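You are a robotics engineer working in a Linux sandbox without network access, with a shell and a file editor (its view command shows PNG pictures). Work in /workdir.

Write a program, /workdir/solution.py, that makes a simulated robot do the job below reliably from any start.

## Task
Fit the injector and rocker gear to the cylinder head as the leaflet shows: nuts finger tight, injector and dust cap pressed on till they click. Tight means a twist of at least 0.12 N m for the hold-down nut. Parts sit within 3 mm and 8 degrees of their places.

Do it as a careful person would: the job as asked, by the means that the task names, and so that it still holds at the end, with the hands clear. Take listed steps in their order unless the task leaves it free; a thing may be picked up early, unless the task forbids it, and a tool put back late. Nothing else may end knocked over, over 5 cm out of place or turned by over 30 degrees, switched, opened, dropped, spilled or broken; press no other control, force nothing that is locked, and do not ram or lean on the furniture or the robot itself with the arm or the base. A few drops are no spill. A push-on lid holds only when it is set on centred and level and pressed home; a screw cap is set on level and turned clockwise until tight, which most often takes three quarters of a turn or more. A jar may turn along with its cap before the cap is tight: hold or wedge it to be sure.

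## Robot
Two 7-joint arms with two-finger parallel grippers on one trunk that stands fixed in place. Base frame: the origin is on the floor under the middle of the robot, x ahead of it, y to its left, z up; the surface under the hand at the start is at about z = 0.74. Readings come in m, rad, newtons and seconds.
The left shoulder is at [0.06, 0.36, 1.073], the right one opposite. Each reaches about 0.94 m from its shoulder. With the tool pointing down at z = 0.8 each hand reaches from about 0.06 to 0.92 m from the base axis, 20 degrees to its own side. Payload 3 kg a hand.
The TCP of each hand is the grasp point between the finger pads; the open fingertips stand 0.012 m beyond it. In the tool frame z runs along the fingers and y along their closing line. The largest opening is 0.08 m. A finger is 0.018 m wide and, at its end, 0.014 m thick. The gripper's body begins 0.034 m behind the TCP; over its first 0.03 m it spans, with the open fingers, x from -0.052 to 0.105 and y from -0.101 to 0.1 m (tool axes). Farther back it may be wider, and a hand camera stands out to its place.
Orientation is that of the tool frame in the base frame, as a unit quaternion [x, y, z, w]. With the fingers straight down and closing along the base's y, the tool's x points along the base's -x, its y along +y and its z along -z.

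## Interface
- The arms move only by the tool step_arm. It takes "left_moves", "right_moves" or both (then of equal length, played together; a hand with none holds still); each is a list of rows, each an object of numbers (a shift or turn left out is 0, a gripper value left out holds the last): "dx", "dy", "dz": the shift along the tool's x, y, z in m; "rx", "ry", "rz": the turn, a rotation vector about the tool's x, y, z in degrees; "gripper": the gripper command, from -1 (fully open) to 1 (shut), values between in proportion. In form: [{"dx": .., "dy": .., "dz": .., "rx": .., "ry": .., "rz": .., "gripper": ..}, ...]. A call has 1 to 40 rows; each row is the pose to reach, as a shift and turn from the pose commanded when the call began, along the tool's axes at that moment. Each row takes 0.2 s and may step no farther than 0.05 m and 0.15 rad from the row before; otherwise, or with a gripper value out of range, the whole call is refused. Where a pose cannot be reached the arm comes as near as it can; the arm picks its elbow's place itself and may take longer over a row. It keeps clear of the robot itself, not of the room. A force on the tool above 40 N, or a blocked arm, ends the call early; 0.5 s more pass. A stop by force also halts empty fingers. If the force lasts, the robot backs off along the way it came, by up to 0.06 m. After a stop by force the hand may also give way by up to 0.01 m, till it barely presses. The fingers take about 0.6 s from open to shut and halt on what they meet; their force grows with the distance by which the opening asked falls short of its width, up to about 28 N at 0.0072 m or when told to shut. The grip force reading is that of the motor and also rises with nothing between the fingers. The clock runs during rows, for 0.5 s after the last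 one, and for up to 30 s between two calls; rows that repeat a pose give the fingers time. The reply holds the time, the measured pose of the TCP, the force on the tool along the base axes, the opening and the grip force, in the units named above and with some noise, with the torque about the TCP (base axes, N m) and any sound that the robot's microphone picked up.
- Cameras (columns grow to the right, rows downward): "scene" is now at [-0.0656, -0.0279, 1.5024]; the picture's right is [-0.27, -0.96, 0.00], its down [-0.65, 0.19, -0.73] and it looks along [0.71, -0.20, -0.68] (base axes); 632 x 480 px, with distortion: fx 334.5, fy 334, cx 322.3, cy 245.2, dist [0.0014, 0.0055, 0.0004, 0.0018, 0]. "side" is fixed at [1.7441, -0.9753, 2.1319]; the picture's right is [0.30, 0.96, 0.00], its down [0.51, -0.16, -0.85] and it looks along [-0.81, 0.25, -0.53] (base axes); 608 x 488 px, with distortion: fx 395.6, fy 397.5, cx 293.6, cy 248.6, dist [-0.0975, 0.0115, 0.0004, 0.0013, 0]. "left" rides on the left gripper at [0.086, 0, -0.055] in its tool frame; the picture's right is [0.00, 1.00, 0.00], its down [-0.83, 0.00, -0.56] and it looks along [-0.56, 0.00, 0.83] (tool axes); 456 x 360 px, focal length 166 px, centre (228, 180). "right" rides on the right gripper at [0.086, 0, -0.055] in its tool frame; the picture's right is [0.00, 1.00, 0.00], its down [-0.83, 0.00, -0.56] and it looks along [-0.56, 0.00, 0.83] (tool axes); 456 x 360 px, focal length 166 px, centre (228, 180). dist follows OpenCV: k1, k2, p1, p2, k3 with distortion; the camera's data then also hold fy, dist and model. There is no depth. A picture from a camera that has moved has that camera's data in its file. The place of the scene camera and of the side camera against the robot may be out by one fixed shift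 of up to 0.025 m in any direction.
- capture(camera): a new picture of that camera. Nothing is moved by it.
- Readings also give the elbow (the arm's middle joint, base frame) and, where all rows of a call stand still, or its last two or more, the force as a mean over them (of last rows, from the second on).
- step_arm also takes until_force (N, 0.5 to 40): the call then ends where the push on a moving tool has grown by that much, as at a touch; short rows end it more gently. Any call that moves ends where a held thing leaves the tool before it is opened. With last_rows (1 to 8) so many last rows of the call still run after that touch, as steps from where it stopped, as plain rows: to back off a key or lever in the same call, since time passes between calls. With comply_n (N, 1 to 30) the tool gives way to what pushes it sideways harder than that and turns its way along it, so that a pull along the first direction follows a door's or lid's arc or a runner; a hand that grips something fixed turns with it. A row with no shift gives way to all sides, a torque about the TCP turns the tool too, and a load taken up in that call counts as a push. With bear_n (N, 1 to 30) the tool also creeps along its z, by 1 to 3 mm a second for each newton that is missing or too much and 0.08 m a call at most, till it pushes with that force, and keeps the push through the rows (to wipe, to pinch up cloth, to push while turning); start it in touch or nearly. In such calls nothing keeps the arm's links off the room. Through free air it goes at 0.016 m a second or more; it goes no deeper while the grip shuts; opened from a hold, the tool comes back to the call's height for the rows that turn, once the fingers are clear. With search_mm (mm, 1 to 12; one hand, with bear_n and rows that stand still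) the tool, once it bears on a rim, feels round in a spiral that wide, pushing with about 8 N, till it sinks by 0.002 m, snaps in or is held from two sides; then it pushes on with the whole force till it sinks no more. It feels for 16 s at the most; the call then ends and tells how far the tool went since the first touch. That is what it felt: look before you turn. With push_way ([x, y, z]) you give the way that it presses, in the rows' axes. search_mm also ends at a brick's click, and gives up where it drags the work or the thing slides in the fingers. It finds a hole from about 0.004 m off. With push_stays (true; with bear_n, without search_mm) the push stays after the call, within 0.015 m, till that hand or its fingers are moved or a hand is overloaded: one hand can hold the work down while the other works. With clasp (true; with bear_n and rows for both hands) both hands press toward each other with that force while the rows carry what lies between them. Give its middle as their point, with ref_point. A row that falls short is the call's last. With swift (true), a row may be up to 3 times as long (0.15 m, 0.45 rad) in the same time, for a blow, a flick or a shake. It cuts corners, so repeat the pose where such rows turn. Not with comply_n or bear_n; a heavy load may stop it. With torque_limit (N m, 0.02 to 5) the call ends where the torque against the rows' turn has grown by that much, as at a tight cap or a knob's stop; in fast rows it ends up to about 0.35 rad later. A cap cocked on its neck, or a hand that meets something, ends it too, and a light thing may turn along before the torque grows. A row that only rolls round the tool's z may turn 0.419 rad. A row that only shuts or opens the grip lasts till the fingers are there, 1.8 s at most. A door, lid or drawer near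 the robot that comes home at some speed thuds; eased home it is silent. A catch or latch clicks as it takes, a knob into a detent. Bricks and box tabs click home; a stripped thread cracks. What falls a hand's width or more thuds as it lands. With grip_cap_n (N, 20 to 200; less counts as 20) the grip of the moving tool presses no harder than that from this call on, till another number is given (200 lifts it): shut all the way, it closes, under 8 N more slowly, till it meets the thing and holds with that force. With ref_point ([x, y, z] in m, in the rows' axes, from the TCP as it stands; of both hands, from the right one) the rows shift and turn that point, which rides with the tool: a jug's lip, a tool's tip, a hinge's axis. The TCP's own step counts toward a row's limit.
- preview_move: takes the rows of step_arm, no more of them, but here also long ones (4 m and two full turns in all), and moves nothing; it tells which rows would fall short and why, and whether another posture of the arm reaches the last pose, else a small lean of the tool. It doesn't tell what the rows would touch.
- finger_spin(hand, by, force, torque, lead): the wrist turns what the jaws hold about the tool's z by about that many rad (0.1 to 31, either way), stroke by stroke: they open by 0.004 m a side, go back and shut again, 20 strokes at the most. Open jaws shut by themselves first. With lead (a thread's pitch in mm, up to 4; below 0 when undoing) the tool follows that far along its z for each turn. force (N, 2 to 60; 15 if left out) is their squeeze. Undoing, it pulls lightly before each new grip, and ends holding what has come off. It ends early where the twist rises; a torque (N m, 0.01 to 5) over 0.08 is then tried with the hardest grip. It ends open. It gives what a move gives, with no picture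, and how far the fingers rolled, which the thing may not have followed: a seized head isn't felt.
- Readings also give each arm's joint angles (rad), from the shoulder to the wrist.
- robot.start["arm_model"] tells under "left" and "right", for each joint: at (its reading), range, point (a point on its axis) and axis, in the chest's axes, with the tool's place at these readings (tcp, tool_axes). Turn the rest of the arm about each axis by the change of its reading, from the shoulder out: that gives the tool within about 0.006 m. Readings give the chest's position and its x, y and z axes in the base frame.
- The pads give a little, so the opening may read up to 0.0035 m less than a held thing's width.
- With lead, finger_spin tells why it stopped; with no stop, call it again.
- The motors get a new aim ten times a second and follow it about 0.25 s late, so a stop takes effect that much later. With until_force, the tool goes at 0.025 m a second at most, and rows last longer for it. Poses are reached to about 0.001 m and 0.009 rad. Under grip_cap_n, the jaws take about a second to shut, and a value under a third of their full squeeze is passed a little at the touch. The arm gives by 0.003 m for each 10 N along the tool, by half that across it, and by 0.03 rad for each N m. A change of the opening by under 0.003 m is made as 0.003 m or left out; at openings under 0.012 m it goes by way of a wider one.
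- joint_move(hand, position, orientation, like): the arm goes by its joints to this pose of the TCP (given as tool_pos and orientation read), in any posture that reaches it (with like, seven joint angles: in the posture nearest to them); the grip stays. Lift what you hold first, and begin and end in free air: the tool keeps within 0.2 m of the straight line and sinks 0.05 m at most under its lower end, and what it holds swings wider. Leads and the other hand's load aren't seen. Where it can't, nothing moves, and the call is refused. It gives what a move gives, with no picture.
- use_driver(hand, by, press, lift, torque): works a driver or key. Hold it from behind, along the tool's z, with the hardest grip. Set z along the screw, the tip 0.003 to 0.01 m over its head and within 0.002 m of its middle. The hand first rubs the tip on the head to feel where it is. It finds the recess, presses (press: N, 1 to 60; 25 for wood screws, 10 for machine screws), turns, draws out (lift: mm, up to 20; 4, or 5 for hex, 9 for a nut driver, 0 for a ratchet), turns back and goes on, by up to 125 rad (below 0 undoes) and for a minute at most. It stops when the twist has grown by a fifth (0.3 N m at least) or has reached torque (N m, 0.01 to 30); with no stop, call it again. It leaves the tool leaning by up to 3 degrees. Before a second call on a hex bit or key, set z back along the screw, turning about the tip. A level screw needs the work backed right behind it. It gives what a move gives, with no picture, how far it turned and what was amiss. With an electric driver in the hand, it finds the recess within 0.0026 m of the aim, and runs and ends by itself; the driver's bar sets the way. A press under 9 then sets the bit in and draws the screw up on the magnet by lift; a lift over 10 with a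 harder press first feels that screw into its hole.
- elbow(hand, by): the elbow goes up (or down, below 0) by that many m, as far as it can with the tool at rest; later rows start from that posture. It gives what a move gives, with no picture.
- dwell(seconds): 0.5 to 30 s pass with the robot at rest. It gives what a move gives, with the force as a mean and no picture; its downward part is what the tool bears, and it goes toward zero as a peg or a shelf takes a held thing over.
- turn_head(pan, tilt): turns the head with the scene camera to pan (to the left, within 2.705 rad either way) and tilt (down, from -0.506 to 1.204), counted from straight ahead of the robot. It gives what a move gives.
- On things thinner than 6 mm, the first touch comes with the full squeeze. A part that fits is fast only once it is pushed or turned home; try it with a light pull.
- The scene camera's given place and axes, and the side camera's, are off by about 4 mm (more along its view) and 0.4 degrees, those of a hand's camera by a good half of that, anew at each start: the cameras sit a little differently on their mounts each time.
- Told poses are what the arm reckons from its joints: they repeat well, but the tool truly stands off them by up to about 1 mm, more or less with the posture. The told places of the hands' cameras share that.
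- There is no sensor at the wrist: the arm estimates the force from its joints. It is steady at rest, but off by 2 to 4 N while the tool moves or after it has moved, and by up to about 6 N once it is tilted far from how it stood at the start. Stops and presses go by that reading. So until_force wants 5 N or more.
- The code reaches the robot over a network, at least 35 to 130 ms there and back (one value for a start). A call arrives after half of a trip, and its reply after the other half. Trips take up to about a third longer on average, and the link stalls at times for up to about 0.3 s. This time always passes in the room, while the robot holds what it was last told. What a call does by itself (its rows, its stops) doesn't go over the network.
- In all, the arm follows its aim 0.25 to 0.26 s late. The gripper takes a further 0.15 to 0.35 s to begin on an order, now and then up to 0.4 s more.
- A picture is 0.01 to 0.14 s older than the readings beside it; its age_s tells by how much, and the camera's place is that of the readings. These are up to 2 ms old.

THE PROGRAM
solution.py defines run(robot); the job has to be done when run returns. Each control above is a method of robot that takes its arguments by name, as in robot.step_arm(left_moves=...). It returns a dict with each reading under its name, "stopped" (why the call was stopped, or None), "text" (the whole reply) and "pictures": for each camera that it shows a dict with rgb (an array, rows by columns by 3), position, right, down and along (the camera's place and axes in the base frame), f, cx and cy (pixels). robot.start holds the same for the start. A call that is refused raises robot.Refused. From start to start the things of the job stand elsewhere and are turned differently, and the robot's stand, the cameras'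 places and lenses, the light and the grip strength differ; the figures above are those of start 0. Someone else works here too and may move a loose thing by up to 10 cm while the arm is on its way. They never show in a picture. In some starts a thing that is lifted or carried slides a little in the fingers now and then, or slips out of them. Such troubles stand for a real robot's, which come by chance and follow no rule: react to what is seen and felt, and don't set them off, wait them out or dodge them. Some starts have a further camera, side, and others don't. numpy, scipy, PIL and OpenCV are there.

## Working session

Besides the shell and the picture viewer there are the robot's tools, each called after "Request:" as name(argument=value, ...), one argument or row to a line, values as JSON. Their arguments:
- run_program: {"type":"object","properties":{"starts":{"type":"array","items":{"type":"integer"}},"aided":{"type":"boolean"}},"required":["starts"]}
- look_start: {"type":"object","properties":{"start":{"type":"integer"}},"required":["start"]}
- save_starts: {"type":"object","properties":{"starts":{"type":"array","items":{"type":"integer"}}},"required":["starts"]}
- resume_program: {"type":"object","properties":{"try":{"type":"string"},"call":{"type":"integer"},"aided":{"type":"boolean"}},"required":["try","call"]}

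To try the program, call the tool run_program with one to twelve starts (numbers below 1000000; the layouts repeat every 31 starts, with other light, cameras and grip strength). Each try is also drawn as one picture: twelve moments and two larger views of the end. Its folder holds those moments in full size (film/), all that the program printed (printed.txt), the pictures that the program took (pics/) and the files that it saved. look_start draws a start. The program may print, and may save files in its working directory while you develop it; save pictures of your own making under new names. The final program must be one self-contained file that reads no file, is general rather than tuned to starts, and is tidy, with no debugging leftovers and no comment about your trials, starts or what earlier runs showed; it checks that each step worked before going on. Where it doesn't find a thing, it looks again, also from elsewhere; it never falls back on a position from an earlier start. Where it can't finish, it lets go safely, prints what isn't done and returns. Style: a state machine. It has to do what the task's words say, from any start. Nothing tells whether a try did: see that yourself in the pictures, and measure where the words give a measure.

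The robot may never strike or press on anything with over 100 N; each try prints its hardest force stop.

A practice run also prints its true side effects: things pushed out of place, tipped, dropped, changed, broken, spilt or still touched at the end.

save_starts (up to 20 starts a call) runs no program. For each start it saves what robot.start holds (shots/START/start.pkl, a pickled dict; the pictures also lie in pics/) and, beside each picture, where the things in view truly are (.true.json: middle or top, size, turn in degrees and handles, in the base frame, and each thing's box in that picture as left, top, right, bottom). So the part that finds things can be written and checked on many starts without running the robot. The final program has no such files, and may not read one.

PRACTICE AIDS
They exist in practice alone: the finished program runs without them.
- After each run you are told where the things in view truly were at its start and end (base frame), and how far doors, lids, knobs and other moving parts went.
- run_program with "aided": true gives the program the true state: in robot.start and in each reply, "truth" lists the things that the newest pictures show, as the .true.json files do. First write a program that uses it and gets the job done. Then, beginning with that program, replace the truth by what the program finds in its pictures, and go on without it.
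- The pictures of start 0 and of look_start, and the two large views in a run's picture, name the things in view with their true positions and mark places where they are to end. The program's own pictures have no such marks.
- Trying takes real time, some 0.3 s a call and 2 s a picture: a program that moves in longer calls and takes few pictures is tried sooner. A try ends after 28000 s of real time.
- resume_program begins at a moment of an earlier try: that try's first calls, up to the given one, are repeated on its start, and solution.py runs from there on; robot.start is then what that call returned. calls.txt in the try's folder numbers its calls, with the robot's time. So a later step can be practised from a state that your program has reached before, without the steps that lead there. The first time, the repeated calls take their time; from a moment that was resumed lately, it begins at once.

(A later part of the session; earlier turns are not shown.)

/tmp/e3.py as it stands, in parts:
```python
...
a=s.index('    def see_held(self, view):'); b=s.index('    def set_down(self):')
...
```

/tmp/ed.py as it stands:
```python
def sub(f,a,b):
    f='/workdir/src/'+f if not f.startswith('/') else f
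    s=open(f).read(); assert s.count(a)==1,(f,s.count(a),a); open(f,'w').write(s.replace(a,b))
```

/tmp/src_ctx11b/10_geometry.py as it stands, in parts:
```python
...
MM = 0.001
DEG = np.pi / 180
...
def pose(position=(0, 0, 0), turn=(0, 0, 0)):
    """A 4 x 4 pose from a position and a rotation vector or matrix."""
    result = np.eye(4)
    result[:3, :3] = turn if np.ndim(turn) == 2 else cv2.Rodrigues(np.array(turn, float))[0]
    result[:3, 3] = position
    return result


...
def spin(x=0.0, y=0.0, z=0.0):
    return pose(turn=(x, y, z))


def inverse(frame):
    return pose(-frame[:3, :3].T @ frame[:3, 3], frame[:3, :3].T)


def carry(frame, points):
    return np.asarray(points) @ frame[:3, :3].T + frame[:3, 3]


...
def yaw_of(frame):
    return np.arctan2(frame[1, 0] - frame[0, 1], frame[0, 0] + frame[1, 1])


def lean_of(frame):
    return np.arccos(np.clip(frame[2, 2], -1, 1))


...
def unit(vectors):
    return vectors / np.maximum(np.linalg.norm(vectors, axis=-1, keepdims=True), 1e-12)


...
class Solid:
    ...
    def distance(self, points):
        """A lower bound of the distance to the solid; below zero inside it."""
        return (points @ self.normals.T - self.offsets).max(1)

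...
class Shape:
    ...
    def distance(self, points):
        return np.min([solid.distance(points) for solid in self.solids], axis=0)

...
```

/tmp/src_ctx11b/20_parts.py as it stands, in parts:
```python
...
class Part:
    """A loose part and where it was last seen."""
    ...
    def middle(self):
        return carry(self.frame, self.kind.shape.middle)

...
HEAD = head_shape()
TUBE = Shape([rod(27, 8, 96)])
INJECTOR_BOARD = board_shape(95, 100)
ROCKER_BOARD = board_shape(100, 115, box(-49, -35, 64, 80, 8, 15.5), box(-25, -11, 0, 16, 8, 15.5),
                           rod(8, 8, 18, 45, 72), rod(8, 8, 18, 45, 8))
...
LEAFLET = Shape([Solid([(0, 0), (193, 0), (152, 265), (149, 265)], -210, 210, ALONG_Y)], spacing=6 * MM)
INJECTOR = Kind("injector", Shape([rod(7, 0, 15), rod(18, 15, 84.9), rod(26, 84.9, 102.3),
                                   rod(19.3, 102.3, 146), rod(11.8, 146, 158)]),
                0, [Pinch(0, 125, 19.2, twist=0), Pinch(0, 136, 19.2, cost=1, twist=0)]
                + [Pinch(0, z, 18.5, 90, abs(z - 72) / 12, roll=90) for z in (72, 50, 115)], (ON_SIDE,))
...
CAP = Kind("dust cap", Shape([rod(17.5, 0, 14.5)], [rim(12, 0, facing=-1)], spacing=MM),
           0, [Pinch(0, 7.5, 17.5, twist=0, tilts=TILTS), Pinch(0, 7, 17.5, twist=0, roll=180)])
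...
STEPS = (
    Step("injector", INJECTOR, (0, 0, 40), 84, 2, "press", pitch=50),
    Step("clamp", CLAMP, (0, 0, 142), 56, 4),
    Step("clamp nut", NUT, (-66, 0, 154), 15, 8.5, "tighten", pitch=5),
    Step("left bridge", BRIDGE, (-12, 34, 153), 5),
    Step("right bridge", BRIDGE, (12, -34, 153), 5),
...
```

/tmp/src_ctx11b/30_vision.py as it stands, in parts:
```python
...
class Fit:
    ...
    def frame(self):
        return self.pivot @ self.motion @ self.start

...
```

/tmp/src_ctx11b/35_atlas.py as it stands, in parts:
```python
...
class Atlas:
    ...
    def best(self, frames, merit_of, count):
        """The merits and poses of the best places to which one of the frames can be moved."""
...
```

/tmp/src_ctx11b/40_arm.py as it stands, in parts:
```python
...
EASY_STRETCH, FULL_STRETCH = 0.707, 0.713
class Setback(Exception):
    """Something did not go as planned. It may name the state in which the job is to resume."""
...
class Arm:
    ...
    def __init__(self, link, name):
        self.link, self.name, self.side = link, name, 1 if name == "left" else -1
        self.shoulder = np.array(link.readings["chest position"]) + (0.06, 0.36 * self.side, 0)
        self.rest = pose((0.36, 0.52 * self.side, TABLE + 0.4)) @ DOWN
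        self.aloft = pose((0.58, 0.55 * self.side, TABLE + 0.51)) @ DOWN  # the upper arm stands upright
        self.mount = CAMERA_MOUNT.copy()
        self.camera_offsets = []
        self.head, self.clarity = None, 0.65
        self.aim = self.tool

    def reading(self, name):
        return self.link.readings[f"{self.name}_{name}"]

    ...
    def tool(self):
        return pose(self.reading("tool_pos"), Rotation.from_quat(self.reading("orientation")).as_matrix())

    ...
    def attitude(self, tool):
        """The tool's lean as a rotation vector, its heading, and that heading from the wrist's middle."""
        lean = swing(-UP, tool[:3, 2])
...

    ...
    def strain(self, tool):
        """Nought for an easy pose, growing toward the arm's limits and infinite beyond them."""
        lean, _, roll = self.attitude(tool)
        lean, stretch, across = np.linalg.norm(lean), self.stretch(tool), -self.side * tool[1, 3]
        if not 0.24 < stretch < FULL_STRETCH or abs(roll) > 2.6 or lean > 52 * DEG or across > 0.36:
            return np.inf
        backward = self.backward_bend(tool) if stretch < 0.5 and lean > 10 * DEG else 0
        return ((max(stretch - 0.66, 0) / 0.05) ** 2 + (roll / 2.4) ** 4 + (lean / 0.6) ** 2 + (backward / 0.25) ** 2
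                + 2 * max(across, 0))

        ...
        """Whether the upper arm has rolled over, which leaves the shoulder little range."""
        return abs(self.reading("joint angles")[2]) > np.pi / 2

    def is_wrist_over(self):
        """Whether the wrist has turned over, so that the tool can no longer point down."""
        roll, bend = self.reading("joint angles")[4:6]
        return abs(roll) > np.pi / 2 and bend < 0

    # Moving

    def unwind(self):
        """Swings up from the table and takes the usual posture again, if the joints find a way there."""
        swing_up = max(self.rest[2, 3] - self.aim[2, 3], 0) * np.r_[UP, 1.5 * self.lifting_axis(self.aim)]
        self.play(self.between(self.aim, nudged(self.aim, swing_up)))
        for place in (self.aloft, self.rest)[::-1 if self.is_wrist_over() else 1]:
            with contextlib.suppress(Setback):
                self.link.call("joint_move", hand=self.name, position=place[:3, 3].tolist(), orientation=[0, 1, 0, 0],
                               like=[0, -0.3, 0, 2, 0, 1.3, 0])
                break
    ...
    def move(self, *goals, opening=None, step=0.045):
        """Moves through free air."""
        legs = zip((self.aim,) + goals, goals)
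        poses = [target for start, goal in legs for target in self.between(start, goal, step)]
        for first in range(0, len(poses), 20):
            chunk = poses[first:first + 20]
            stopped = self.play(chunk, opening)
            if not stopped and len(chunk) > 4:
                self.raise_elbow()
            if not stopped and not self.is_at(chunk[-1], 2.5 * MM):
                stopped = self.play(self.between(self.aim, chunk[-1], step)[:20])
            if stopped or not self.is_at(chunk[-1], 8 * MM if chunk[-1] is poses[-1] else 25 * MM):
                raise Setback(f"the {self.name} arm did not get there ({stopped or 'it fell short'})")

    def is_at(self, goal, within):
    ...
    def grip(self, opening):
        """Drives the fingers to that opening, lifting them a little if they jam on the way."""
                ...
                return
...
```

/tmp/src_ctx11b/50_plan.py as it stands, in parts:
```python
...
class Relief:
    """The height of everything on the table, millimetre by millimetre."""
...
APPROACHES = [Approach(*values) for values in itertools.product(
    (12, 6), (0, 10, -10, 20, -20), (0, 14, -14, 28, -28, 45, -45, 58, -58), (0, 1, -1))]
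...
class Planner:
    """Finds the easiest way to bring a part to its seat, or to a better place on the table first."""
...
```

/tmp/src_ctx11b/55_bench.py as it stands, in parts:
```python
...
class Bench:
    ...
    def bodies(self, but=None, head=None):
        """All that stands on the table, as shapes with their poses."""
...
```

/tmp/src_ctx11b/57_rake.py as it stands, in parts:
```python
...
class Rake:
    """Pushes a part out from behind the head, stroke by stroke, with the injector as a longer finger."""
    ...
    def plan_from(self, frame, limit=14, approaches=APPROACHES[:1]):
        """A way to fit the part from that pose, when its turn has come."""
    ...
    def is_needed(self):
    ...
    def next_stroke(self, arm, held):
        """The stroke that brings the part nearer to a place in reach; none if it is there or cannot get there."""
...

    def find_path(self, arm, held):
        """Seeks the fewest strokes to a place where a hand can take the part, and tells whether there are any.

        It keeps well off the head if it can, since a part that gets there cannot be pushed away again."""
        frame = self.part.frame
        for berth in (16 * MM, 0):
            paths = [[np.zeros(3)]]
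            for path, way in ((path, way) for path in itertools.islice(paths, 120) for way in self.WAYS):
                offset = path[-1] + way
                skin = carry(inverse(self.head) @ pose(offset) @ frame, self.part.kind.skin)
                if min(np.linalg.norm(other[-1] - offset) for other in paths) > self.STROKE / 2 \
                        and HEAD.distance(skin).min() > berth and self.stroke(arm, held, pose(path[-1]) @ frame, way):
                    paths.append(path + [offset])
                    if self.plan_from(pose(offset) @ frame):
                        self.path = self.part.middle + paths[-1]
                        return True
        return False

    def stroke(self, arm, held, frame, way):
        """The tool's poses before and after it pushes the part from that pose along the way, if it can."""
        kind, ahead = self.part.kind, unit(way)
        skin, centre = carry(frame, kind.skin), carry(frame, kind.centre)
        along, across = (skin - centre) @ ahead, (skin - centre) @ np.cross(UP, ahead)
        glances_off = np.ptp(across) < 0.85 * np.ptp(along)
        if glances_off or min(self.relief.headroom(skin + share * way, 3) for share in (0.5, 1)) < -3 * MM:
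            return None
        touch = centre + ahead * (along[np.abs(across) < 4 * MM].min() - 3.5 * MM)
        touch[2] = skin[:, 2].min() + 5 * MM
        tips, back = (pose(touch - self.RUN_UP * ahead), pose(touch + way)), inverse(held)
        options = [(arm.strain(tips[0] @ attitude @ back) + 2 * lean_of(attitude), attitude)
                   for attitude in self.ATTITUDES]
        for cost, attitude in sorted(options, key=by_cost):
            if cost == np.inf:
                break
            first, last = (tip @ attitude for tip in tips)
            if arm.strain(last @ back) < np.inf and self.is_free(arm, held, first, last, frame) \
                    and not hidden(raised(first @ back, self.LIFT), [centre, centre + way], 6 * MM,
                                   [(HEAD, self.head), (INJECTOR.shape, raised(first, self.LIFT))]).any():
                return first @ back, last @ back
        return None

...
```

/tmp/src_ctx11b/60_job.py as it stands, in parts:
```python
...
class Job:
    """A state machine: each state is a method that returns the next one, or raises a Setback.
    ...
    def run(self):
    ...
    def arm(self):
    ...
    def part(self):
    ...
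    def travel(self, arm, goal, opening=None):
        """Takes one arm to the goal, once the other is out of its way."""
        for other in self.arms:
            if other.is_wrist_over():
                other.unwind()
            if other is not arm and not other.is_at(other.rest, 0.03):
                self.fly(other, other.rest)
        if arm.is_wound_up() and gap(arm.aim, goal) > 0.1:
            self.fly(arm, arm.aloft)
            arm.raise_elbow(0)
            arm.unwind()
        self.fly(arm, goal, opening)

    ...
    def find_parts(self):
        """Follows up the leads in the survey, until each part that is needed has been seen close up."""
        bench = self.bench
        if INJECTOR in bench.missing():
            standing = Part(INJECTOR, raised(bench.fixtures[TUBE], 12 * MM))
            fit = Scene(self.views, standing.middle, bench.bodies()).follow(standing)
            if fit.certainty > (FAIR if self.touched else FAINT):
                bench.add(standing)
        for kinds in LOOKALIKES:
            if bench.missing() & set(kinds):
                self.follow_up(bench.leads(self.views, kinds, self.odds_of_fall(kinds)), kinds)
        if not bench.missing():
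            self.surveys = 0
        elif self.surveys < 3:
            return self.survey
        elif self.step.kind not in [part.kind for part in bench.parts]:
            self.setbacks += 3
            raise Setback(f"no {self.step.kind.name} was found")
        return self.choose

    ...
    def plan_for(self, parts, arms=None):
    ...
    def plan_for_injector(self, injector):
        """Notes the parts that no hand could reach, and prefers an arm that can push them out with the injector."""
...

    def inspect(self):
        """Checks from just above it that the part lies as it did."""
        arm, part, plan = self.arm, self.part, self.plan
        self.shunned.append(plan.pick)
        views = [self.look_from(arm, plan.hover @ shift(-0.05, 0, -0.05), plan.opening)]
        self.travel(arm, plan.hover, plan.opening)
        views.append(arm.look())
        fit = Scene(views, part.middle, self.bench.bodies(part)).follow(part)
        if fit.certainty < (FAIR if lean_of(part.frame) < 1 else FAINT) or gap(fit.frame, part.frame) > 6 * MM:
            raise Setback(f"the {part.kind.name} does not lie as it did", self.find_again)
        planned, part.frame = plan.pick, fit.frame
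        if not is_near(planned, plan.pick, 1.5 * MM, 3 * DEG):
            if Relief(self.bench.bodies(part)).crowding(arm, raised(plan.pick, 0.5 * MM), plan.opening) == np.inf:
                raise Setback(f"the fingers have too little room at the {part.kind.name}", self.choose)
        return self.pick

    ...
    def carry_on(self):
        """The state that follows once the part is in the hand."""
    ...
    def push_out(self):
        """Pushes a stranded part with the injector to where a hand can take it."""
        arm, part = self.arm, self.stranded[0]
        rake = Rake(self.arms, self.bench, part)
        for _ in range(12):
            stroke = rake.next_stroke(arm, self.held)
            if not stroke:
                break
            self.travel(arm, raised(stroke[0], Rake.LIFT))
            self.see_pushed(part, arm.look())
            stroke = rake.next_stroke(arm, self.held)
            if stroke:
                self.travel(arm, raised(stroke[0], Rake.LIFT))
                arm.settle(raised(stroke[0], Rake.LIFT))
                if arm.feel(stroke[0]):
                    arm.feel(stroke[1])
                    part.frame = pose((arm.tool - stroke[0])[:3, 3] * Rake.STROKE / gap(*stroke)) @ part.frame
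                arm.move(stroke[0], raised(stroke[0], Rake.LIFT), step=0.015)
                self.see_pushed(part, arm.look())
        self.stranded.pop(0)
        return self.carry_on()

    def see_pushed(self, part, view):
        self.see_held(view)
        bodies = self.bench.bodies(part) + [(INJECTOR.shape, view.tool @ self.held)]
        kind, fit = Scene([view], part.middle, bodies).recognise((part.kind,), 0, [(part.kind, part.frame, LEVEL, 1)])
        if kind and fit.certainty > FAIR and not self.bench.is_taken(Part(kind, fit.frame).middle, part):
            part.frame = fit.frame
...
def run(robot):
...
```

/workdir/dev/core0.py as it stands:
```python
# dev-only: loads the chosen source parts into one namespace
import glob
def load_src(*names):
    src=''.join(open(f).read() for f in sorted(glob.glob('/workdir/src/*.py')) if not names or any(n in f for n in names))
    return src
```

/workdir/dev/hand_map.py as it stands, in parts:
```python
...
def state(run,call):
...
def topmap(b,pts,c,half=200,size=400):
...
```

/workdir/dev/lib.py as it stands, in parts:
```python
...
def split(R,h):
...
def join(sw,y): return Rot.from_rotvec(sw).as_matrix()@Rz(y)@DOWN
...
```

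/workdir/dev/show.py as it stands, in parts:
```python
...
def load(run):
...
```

View /workdir/runs/035_start316/film.png

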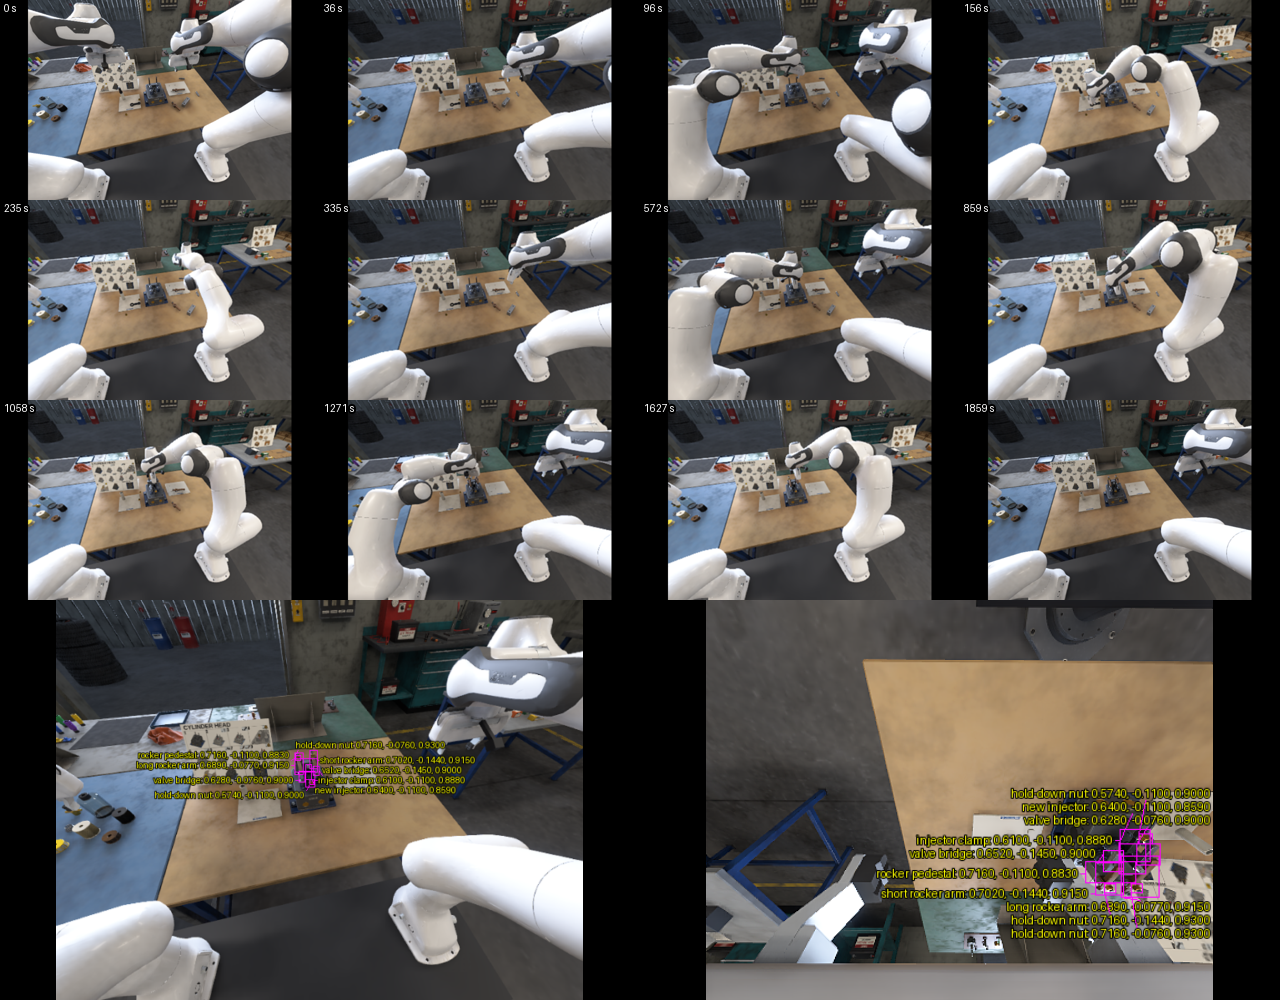

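```bash
cd /workdir && cat dev/t_rake2.py; sed -n 1,60p dev/hand_map.py; ls runs/035_start316/state_* | head -12
```

```text
# Monte Carlo of raking with a rough model of the push: t_rake2.py layout runs
exec(open('/workdir/dev/data.py').read())
L=pickle.load(open('/workdir/dev/layouts.pkl','rb')); K={s.kind.name:s.kind for s in STEPS}; SH=dict(LEAFLET=LEAFLET,TUBE=TUBE,A=INJECTOR_BOARD,B=ROCKER_BOARD)
class R: pass
s=int(sys.argv[1]); rng=np.random.default_rng(0)
r=R(); r.start=pickle.load(open(f'/workdir/shots/{s}/start.pkl','rb')); link=Link(r); arms=[Arm(link,n) for n in('left','right')]
head,fx,P=L[s]; b=Bench(); b.head=head; b.fixtures={SH[n]:f for n,f in fx}; b.parts=[Part(K[n],f) for n,f in P]
for a in arms:a.head=head
inj=[p for p in b.parts if p.kind is INJECTOR][0]
plans=[p for p in (Planner([a],inj,STEPS[0],Relief(b.bodies(inj))).best(45) for a in arms) if p]
b.parts.remove(inj)
for p in b.parts:
    if (p.middle-head[:3,3])[0]<0.1: continue
    rk=Rake(arms,b,p)
    if not rk.is_needed(): continue
    f0=p.frame.copy()
    for pl in plans:
        held=inverse(pl.grip.tool); p.frame=f0.copy()
        if not rk.find_path(pl.arm,held): print(p.kind.name,pl.arm.name,'no path'); continue
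        print(p.kind.name,pl.arm.name,'path',(rk.path[:,:2]*1000).round().tolist())
        for n in range(int(sys.argv[2])):
            p.frame=f0.copy(); rk.path=[]; tr=[]; t=time.time()
            for k in range(12):
                st=rk.next_stroke(pl.arm,held)
                if not st: break
                way=unit((st[1]-st[0])[:3,3]); nrm=p.frame[:3,1]*np.sign(p.frame[:3,1]@way); c=nrm@way
                d=22*MM*c*unit(nrm+rng.uniform(0,1)*way)+np.r_[rng.normal(0,2*MM,2),0]
                m=p.middle; p.frame=pose(m+d)@spin(z=rng.normal(0,12*DEG))@pose(-m)@p.frame
                tr.append(f'({p.middle[0]*1000:.0f},{p.middle[1]*1000:.0f},{yaw_of(p.frame)/DEG:.0f})')
            pl2=rk.plan_from(p.frame,66,APPROACHES)
            print('  ',' '.join(tr),'easy' if rk.plan_from(p.frame) else ('cost %.0f'%pl2.cost if pl2 else 'STUCK'),f'{time.time()-t:.0f}s',flush=True)
# usage: hand_map.py run snap : draws relief + hand skin from a snapshot
exec(open('/workdir/dev/data.py').read())
K={s.kind.name:s.kind for s in STEPS}; SH=dict(LEAFLET=LEAFLET,TUBE=TUBE,A=INJECTOR_BOARD,B=ROCKER_BOARD); ST={s.name:s for s in STEPS}
def state(run,call):
    f=[f for f in sorted(glob.glob(f'/workdir/runs/{run}/state_*.pkl')) if int(f[-8:-4])<=call][-1]; S=pickle.load(open(f,'rb'))
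    b=Bench(); b.head=S['head'][1]; b.fixtures={SH[k]:f for k,f in S['fixtures']}; b.parts=[Part(K[k],f) for k,f in S['parts']]; b.seated=[(ST[n],f) for n,f in S['seated']]; b.steps=list(STEPS[len(b.seated):])
    class R: pass
    r=R(); r.start=pickle.load(open(f'/workdir/shots/{int(run.split("start")[1])%31}/start.pkl','rb')); link=Link(r); arms=[Arm(link,n) for n in('left','right')]
    for a,h,m,o in zip(arms,S['head'],S['mount'],S['off']): a.head=h; a.mount[:]=m; a.camera_offsets=o
    return b,arms
def view_of(run,k,arms):
    d=pickle.load(open(f'/workdir/runs/{run}/snap_{k:03d}.pkl','rb')); a=arms[d['cam']=='right']
    v=View(pic(d),d[d["cam"]+"_width"],a.mount,a.clarity); v.tool[:3,3]-=np.median(a.camera_offsets,axis=0); v.number=k; v.d=d; return v
def topmap(b,pts,c,half=200,size=400):
    rel=Relief(b.bodies()); H=rel.grown[0]; c=rel.cells(np.array([c]))[0]
    im=H[c[0]-half:c[0]+half,c[1]-half:c[1]+half][::-1,::-1]; im=cv2.applyColorMap(np.clip(np.sqrt((im-TABLE+1e-6)/0.27)*255,0,255).astype(np.uint8),cv2.COLORMAP_TURBO)[:,:,::-1].copy()
    for q in rel.cells(pts): im[np.clip(half-1-(q[0]-c[0]),0,2*half-1),np.clip(half-1-(q[1]-c[1]),0,2*half-1)]=255
    return cv2.resize(im,(size,size),interpolation=cv2.INTER_AREA)
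def fk(model,q,chest=np.array([0,0,1.0729])):
    T=np.eye(4); P=[];A=[]
    for a0,p,ax,qi in zip(model['at'],model['point'],model['axis'],q):
        p=np.array(p);ax=np.array(ax); P.append(carry(T,p)+chest); A.append(T[:3,:3]@ax)
        T=T@pose(p,ax*(qi-a0))@pose(-p)
    return np.array(P),np.array(A),shift(*chest)@T@pose(model['tcp'],np.array(model['tool_axes']).T)
runs/035_start316/state_0033.pkl
runs/035_start316/state_0068.pkl
runs/035_start316/state_0156.pkl
runs/035_start316/state_0190.pkl
runs/035_start316/state_0196.pkl
runs/035_start316/state_0204.pkl
runs/035_start316/state_0210.pkl
runs/035_start316/state_0230.pkl
runs/035_start316/state_0277.pkl
runs/035_start316/state_0284.pkl
runs/035_start316/state_0285.pkl
runs/035_start316/state_0286.pkl
```

```bash
cd /workdir && ./build.sh dev/wrap.py >/dev/null; cat > /tmp/r316.py <<'E'
exec(open('/workdir/dev/hand_map.py').read().split("if __name__")[0].split("def fk")[0])
b,arms=state('035_start316',210)
for p in b.parts: print(p.kind.name,p.frame[:3,3]*1000,round(yaw_of(p.frame)/DEG))
print(b.head[:3,3],[(f[:3,3],yaw_of(f)/DEG) for f in b.fixtures.values()])
im=topmap(b,np.zeros((0,3)),(0.76,-0.08,0),half=250,size=750)
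Image.fromarray(im).save('/workdir/view/a.png') if 'Image' in globals() else cv2.imwrite('/workdir/view/a.png',im[:,:,::-1])
E
sed -i 's/(H-TABLE/(H*1e-4-TABLE/; s/np.sqrt((im-TABLE/np.sqrt((im*1e-4-TABLE/' dev/hand_map.py; python3 /tmp/r316.py; sed -n '/^CAP\|DUST/p' src/20_parts.py | head; grep -n "CAP = " -A8 src/20_parts.py
```

```text
injector [688.88 195.07 750.67] 0
clamp [595.81 118.8  747.57] 93
long rocker [ 684.96 -338.2   748.37] 88
short rocker [ 496.3  -267.93  739.71] 23
bridge [ 597.68 -541.52  739.5 ] -2
bridge [ 882.47 -473.79  740.1 ] 71
dust cap [842.64 -75.98 739.79] -2
nut [500.55 173.05 739.53] 15
nut [646.83  46.97 747.8 ] -1
nut [792.55 -75.66 740.01] 27
pedestal [ 410.88 -388.73  739.87] 131
[ 0.64 -0.11  0.74] [(array([0.83, 0.25, 0.74]), np.float64(-5.033485473442954)), (array([0.69, 0.19, 0.74]), np.float64(-0.2835248622386201)), (array([0.64, 0.14, 0.74]), np.float64(-0.2835248622386201)), (array([ 0.73, -0.37,  0.74]), np.float64(-1.3713939835053501))]
CAP = Kind("dust cap", Shape([rod(17.5, 0, 14.5)], [rim(12, 0, facing=-1)], spacing=MM),
158:CAP = Kind("dust cap", Shape([rod(17.5, 0, 14.5)], [rim(12, 0, facing=-1)], spacing=MM),
159-           0, [Pinch(0, 7.5, 17.5, twist=0, tilts=TILTS), Pinch(0, 7, 17.5, twist=0, roll=180)])
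160-
161-
162-class Step:
163-    """One picture of the leaflet: a part, its seat on the head and how it is made fast.
164-
165-    The part meets its counterpart at entry above the seat, and the hand lowers it freely to rest above it.
166-    The hand may be pitched against the part by so many degrees."""
```

View /workdir/view/a.png

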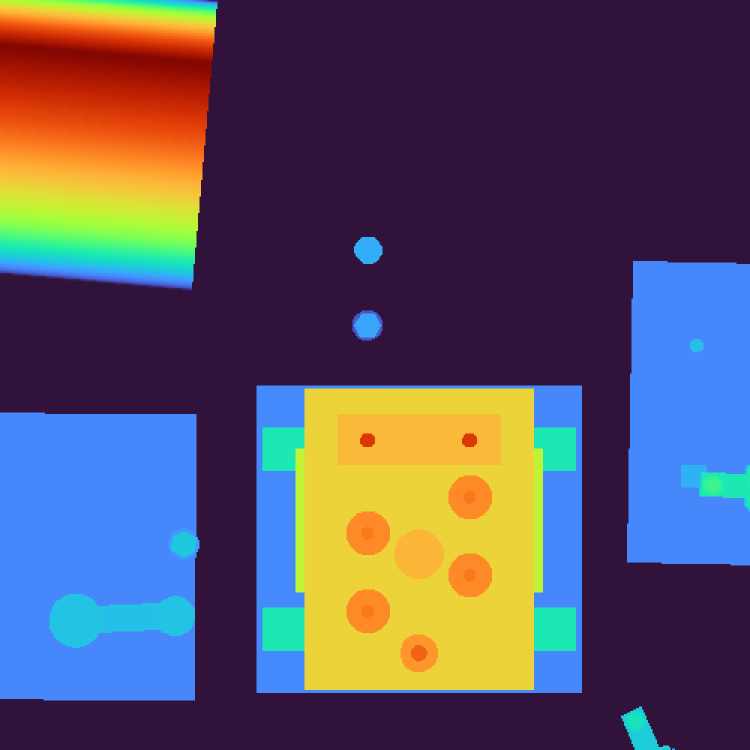

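```bash
cd /workdir && cat > /tmp/r316b.py <<'E'
exec(open('/workdir/dev/hand_map.py').read().split("def fk")[0])
b,arms=state('035_start316',210)
inj=b.parts[0]; cap=[p for p in b.parts if p.kind is CAP][0]; nut=b.parts[9]
for a in arms:
    pl=Planner([a],inj,STEPS[0],Relief(b.bodies(inj))).best(66); print(a.name,pl and (pl.cost,pl.grip.pitch/DEG))
pl=Planner(arms[:1],inj,STEPS[0],Relief(b.bodies(inj))).best(66); held=inverse(pl.grip.tool)
for nutat in ((792.6,-75.7),(759,28.6)):
  nut.frame[:2,3]=np.array(nutat)*MM
  for at in ((842.6,-76),(821.8,-90.6),(810,-115.4)):
    cap.frame[:2,3]=np.array(at)*MM
    t=time.time(); rk=Rake(arms,b,cap); ok=rk.find_path(arms[0],held)
    print(nutat,at,ok and (rk.path[:,:2]*1000).round().tolist(),f'{time.time()-t:.0f}s')
    print('   ways',[round(np.degrees(np.arctan2(w[1],-w[0]))) for w in Rake.WAYS if rk.stroke(arms[0],held,cap.frame,w)])
E
python3 /tmp/r316b.py
```

```text
left (np.float64(0.5052817676643694), np.float64(0.0))
right (np.float64(8.751344193588581), np.float64(-12.0))
(792.6, -75.7) (842.6, -76) [[843.0, -76.0], [814.0, -84.0], [806.0, -113.0], [791.0, -139.0], [799.0, -168.0]] 23s
   ways [-15, -30, -45, -60, -75, -90, 90, -105, 105]
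(792.6, -75.7) (821.8, -90.6) [[822.0, -91.0], [807.0, -117.0], [792.0, -143.0], [792.0, -173.0]] 7s
   ways [-30, -45, -60, -90, -105]
(792.6, -75.7) (810, -115.4) False 9s
   ways [-75]
(759, 28.6) (842.6, -76) [[843.0, -76.0], [843.0, -46.0], [843.0, -16.0], [813.0, -16.0], [784.0, -8.0], [784.0, 22.0], [776.0, 51.0]] 31s
   ways [-15, -30, -45, -60, -75, -90, 90, -105, 105]
(759, 28.6) (821.8, -90.6) False 22s
   ways [-15, -30, -45, -60, -90, -105]
(759, 28.6) (810, -115.4) False 9s
   ways [-75]
```

```bash
cd /workdir && cp -r src /tmp/src_ctx12a && cat dev/data.py | head -20; cat src/00_head.py; python3 - <<'E'
exec(open('/tmp/ed.py').read())
old=open('/workdir/src/57_rake.py').read()
a=old.index('    def find_path('); b=old.index('    def stroke(self')
new='''    def find_path(self, arm, held):
        """Seeks a few safe strokes to a place where a hand can take the part, and tells whether there are any.

        It shuns the head and the edge of the arm's reach, since the part cannot be fetched back from there."""
        frame, options, visited = self.part.frame, [(0, [np.zeros(3)])], []
        while options and len(visited) < 150:
            options.sort(key=by_cost)
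            cost, path = options.pop(0)
            if any(np.linalg.norm(path[-1] - other) < self.STROKE / 2 for other in visited):
                continue
            if visited and not self.stroke(arm, held, pose(path[-2]) @ frame, path[-1] - path[-2]):
                continue
            if visited and self.plan_from(pose(path[-1]) @ frame):
                self.path = self.part.middle + path
                return True
            visited.append(path[-1])
            outward = unit(self.part.middle + path[-1] - arm.shoulder)
            for way in self.WAYS:
                skin = carry(inverse(self.head) @ pose(path[-1] + way) @ frame, self.part.kind.skin)
                berth = HEAD.distance(skin).min()
                if berth > 0:
                    options.append((cost + 1 + 6 * (berth < 16 * MM) + 2 * (way @ outward > 0), path + [path[-1] + way]))
        return False

'''
open('/workdir/src/57_rake.py','w').write(old[:a]+new+old[b:])
E
awk 'length>120' src/*.py; ./build.sh dev/wrap.py; python3 /tmp/r316b.py | grep -v ways
```

```text
import sys,time,glob,os; sys.path.insert(0,'/workdir/dev')
from core0 import load_src
exec(load_src()); exec(open('/workdir/dev/truthpose.py').read())
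from show import *
np.set_printoptions(precision=2,suppress=True,linewidth=190)
def p6(f): return f"{np.round(f[:3,3]*1000,1)}{np.round(turn_of(f)/DEG,1)}"
class Data:
    def __init__(s,d):
        s.dir=d; s.start=int(d.split('start')[-1]); s.snaps=load(d); t=pickle.load(open(d+'/truth.pkl','rb'))
        s.T=t['T']; s.head=dict(zip(('left','right'),t['head'])); s.mount=dict(zip(('left','right'),t['mount'])); s.off=dict(zip(('left','right'),t['off']))
        s.parts,s.fix=truth_things(s.T)
    def views(s,tag,hand=None):
        out=[]
        for k,d in enumerate(s.snaps):
            if d['tag'] in ([tag] if isinstance(tag,str) else tag) and hand in (None,d['cam']):
                v=View(pic(d),d[d['cam']+'_width'],s.mount[d['cam']],0.65); v.tool[:3,3]-=s.off[d['cam']]; v.number=k; v.hand=d['cam']; v.truth=d.get('truth'); out.append(v)
        return out
def datasets(*starts):
    L=sorted((os.path.dirname(f) for f in glob.glob('/workdir/runs/*/truth.pkl')),key=lambda d:int(d.split('start')[-1]))
    for d in L:
"""Fits the injector and the rocker gear to the cylinder head, in the order of the leaflet."""
import contextlib
import copy
import functools
import itertools

import cv2
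import numpy as np
from scipy.optimize import linprog
from scipy.spatial.transform import Rotation

                    options.append((cost + 1 + 6 * (berth < 16 * MM) + 2 * (way @ outward > 0), path + [path[-1] + way]))
2277 solution.py
left (np.float64(0.5052817676643694), np.float64(0.0))
right (np.float64(8.751344193588581), np.float64(-12.0))
(792.6, -75.7) (842.6, -76) [[843.0, -76.0], [843.0, -46.0], [843.0, -16.0], [813.0, -16.0], [784.0, -8.0], [776.0, 21.0], [747.0, 29.0]] 27s
(792.6, -75.7) (821.8, -90.6) [[822.0, -91.0], [807.0, -117.0], [792.0, -143.0], [792.0, -173.0]] 11s
(792.6, -75.7) (810, -115.4) False 5s
(759, 28.6) (842.6, -76) [[843.0, -76.0], [843.0, -46.0], [843.0, -16.0], [813.0, -16.0], [784.0, -8.0], [784.0, 22.0], [776.0, 51.0]] 30s
(759, 28.6) (821.8, -90.6) False 15s
(759, 28.6) (810, -115.4) False 6s
```

```bash
cd /workdir && python3 - <<'E'
exec(open('/tmp/ed.py').read())
sub('57_rake.py','''                berth = HEAD.distance(skin).min()
                if berth > 0:
                    options.append((cost + 1 + 6 * (berth < 16 * MM) + 2 * (way @ outward > 0), path + [path[-1] + way]))
''','''                berth = HEAD.distance(skin).min()
                risk = 6 * (berth < 16 * MM) + 2 * (way @ outward > 0)
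                if berth > 0:
                    options.append((cost + 1 + risk, path + [path[-1] + way]))
''')
sub('40_arm.py','''        self.head, self.clarity = None, 0.65
''','''        self.head, self.clarity, self.shortfalls = None, 0.65, 0
''')
sub('40_arm.py','''    # Moving

''','''    def is_stuck(self):
        """Whether the wrist has turned over, the elbow has bent past straight, or the arm keeps falling short."""
        return self.is_wrist_over() or self.reading("joint angles")[3] < 0.5 or self.shortfalls > 1

    # Moving

''')
sub('40_arm.py','''                break
        self.aim = self.tool

    def raise_elbow''','''                break
        self.aim, self.shortfalls = self.tool, 0

    def raise_elbow''')
sub('40_arm.py','''                raise Setback(f"the {self.name} arm did not get there ({stopped or 'it fell short'})")
''','''                self.shortfalls += not stopped
                raise Setback(f"the {self.name} arm did not get there ({stopped or 'it fell short'})")
        self.shortfalls = 0
''')
sub('60_job.py','''            if other.is_wrist_over():
''','''            if other.is_stuck():
''')
sub('60_job.py','''        bench = self.bench
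        rakes = (Rake(self.arms, bench, part) for part in bench.parts if part.middle[0] > bench.head[0, 3] + 0.1
                 and part is not injector)
        rakes = [rake for rake in rakes if rake.is_needed()]
        self.stranded''','''        rakes = self.rakes()
        self.stranded''')
sub('60_job.py','''    def inspect(self):
''','''    def rakes(self):
        """A rake for each part that no hand could reach when its turn comes."""
        bench = self.bench
        far = [part for part in bench.parts if part.middle[0] > bench.head[0, 3] + 0.1 and part.kind is not INJECTOR]
        return [rake for rake in (Rake(self.arms, bench, part) for part in far) if rake.is_needed()]

    def inspect(self):
''')
sub('60_job.py','''        self.stranded.pop(0)
        return self.carry_on()
''','''        self.stranded.pop(0)
        return self.put_back if not self.stranded and self.is_other_arm_needed() else self.carry_on()

    def is_other_arm_needed(self):
        """Whether a part is still stranded that the other arm could push out."""
        plan = len(self.shunned) < 4 and self.plan_for([self.part], [arm for arm in self.arms if arm is not self.arm])
        return plan and any(rake.find_path(plan.arm, inverse(plan.grip.tool)) for rake in self.rakes())
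''')
E
awk 'length>120' src/*.py; ./build.sh dev/wrap.py; cat > /tmp/prof.py <<'E'
exec(open('/workdir/dev/hand_map.py').read().split("def fk")[0])
import cProfile,pstats
b,arms=state('035_start316',210)
inj=b.parts[0]; cap=[p for p in b.parts if p.kind is CAP][0]; nut=b.parts[9]
pl=Planner(arms[:1],inj,STEPS[0],Relief(b.bodies(inj))).best(66); held=inverse(pl.grip.tool)
pr=Planner(arms[1:],inj,STEPS[0],Relief(b.bodies(inj))).best(66)
rk=Rake(arms,b,cap)
cProfile.run('rk.find_path(arms[0],held)','/tmp/p.out'); pstats.Stats('/tmp/p.out').sort_stats('cumtime').print_stats(16)
nut.frame[:2,3]=(0.759,0.0286); cap.frame[:2,3]=(0.81,-0.1154); rk=Rake(arms,b,cap); print(rk.find_path(arms[1],inverse(pr.grip.tool)),rk.path)
E
python3 /tmp/prof.py | cut -c1-150 | grep -v '^$'
```

```text
2292 solution.py
Fri Dec 25 22:26:23 2026    /tmp/p.out
         38034329 function calls in 40.789 seconds
   Ordered by: cumulative time
   List reduced from 201 to 16 due to restriction <16>
   ncalls  tottime  percall  cumtime  percall filename:lineno(function)
        1    0.000    0.000   40.789   40.789 {built-in method builtins.exec}
        1    0.000    0.000   40.788   40.788 <string>:1(<module>)
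        1    0.016    0.016   40.788   40.788 <string>:1613(find_path)
   220957    0.586    0.000   24.387    0.000 <string>:1050(strain)
       36    0.001    0.000   21.534    0.598 <string>:1593(plan_from)
       36    0.011    0.000   21.533    0.598 <string>:1339(best)
     2701    0.338    0.000   21.436    0.008 <string>:1352(plans)
      128    0.352    0.003   18.977    0.148 <string>:1638(stroke)
   220957    2.224    0.000   17.717    0.000 <string>:1029(attitude)
   220957    1.268    0.000   11.801    0.000 <string>:61(swing)
    21067    0.141    0.000   10.642    0.001 <string>:1238(crowding)
     7948    0.056    0.000    8.144    0.001 <string>:1661(is_free)
     9219    0.009    0.000    7.990    0.001 {built-in method builtins.all}
    68020    0.230    0.000    7.634    0.000 <string>:1235(headroom)
    18892    0.047    0.000    7.608    0.000 <string>:1665(<genexpr>)
True [[ 0.81 -0.12  0.75]
 [ 0.8  -0.14  0.75]
 [ 0.8  -0.17  0.75]]
```

```bash
cd /workdir && sed -n 1,75p src/10_geometry.py
```

```text
# ---------------------------------------------------------------- rigid motions

MM = 0.001
DEG = np.pi / 180
UP = np.array([0.0, 0.0, 1.0])


def pose(position=(0, 0, 0), turn=(0, 0, 0)):
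    """A 4 x 4 pose from a position and a rotation vector or matrix."""
    result = np.eye(4)
    result[:3, :3] = turn if np.ndim(turn) == 2 else cv2.Rodrigues(np.array(turn, float))[0]
    result[:3, 3] = position
    return result


def shift(x=0.0, y=0.0, z=0.0):
    return pose((x, y, z))


def spin(x=0.0, y=0.0, z=0.0):
    return pose(turn=(x, y, z))


def inverse(frame):
    return pose(-frame[:3, :3].T @ frame[:3, 3], frame[:3, :3].T)


def carry(frame, points):
    return np.asarray(points) @ frame[:3, :3].T + frame[:3, 3]


def turn_of(frame):
    return Rotation.from_matrix(frame[:3, :3]).as_rotvec()


def yaw_of(frame):
    return np.arctan2(frame[1, 0] - frame[0, 1], frame[0, 0] + frame[1, 1])


def lean_of(frame):
    return np.arccos(np.clip(frame[2, 2], -1, 1))


def nudged(frame, step):
    """The frame shifted by step[:3] and turned about its own origin by step[3:], in outer axes."""
    return pose(frame[:3, 3] + step[:3], spin(*step[3:6])[:3, :3] @ frame[:3, :3])


def swing(start, end):
    """The shortest rotation vector that takes one unit vector to another."""
    axis = np.cross(start, end)
    size = np.linalg.norm(axis)
    if size < 1e-9:
        return np.zeros(3) if np.dot(start, end) > 0 else np.array([np.pi, 0, 0])
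    return axis / size * np.arctan2(size, np.dot(start, end))


def wrap(angle, period=2 * np.pi):
    return (angle + period / 2) % period - period / 2


def unit(vectors):
    return vectors / np.maximum(np.linalg.norm(vectors, axis=-1, keepdims=True), 1e-12)


def raised(frame, height):
    return shift(z=height) @ frame


def withdrawn(tool, distance):
    """The tool drawn back as steeply as what lies between its fingers allows."""
    return shift(*distance * unit(UP - tool[:3, 1] * tool[2, 1])) @ tool
```

```bash
cd /workdir && grep -n "swing(" src/*.py | cut -c1-150; python3 - <<'E'
exec(open('/tmp/ed.py').read())
sub('40_arm.py','''        lean, _, roll = self.attitude(tool)
        lean, stretch, across = np.linalg.norm(lean), self.stretch(tool), -self.side * tool[1, 3]
        if not 0.24 < stretch < FULL_STRETCH or abs(roll) > 2.6 or lean > 52 * DEG or across > 0.36:
            return np.inf
''','''        lean, stretch, across = np.pi - lean_of(tool), self.stretch(tool), -self.side * tool[1, 3]
        if not 0.24 < stretch < FULL_STRETCH or lean > 52 * DEG or across > 0.36:
            return np.inf
        roll = self.attitude(tool)[2]
        if abs(roll) > 2.6:
            return np.inf
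''')
sub('10_geometry.py','''    axis = np.cross(start, end)
    size''','''    axis = start[[1, 2, 0]] * end[[2, 0, 1]] - start[[2, 0, 1]] * end[[1, 2, 0]]
    size''')
E
./build.sh dev/wrap.py; python3 /tmp/prof.py | cut -c1-150 | grep -v '^$' | head -14
```

```text
src/10_geometry.py:50:def swing(start, end):
src/40_arm.py:83:        lean = swing(-UP, tool[:3, 2])
2294 solution.py
Fri Dec 25 22:27:21 2026    /tmp/p.out
         16164464 function calls in 25.833 seconds
   Ordered by: cumulative time
   List reduced from 201 to 16 due to restriction <16>
   ncalls  tottime  percall  cumtime  percall filename:lineno(function)
        1    0.000    0.000   25.833   25.833 {built-in method builtins.exec}
        1    0.000    0.000   25.832   25.832 <string>:1(<module>)
        1    0.016    0.016   25.832   25.832 <string>:1615(find_path)
      128    0.325    0.003   12.875    0.101 <string>:1640(stroke)
       36    0.001    0.000   12.689    0.352 <string>:1595(plan_from)
       36    0.012    0.000   12.688    0.352 <string>:1341(best)
     2701    0.297    0.000   12.570    0.005 <string>:1354(plans)
    21067    0.131    0.000   10.504    0.000 <string>:1240(crowding)
   220957    0.426    0.000    9.659    0.000 <string>:1050(strain)
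```

```bash
cd /workdir && cat > dev/t_rake3.py <<'E'
# Monte Carlo of the whole raking with a rough model of the push: t_rake3.py runs layouts...
exec(open('/workdir/dev/data.py').read())
L=pickle.load(open('/workdir/dev/layouts.pkl','rb')); K={s.kind.name:s.kind for s in STEPS}; SH=dict(LEAFLET=LEAFLET,TUBE=TUBE,A=INJECTOR_BOARD,B=ROCKER_BOARD)
class R: pass
rng=np.random.default_rng(1)
for n in range(int(sys.argv[1])):
  for s in map(int,sys.argv[2:]):
    r=R(); r.start=pickle.load(open(f'/workdir/shots/{s}/start.pkl','rb')); job=Job(r); b=job.bench; t=time.time()
    head,fx,P=L[s]; b.head=head; b.fixtures={SH[n]:f for n,f in fx}; b.parts=[Part(K[n],f.copy()) for n,f in P]
    for a in job.arms:a.head=head
    inj=[p for p in b.parts if p.kind is INJECTOR][0]; out=[]
    while True:
        job.plan=pl=job.plan_for_injector(inj); job.shunned.append(pl.pick); held=inverse(pl.grip.tool); out.append(pl.arm.name.upper())
        for p in job.stranded:
            rk=Rake(job.arms,b,p); tr=[]
            for k in range(12):
                st=rk.next_stroke(pl.arm,held)
                if not st: break
                way=unit((st[1]-st[0])[:3,3])
                if p.kind.is_small: d=carry(spin(z=rng.normal(0,11*DEG)),way)*rng.normal(27,2)*MM
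                else:
                    nrm=p.frame[:3,1]*np.sign(p.frame[:3,1]@way); c=nrm@way
                    d=22*MM*c*unit(nrm+rng.uniform(0,1)*way)+np.r_[rng.normal(0,2*MM,2),0]
                m=p.middle; p.frame=pose(m+d)@spin(z=rng.normal(0,12*DEG))@pose(-m)@p.frame; tr.append(1)
            if tr: out.append(f'{p.kind.name} x{len(tr)} ({p.middle[0]*1000:.0f},{p.middle[1]*1000:.0f})')
        if not job.stranded or not job.is_other_arm_needed(): break
    left=[(rk.part.kind.name,(lambda q:q and round(q.cost))(rk.plan_from(rk.part.frame,66,APPROACHES))) for rk in job.rakes()]
    print(s,' '.join(out),'LEFT' if left else '',left or '',f'{time.time()-t:.0f}s',flush=True)
E
(OMP_NUM_THREADS=1 nohup python3 dev/t_rake3.py 3 6 1 2 14 22 26 > /tmp/mc.txt 2>&1 &) ; echo started
```

```text
started
```

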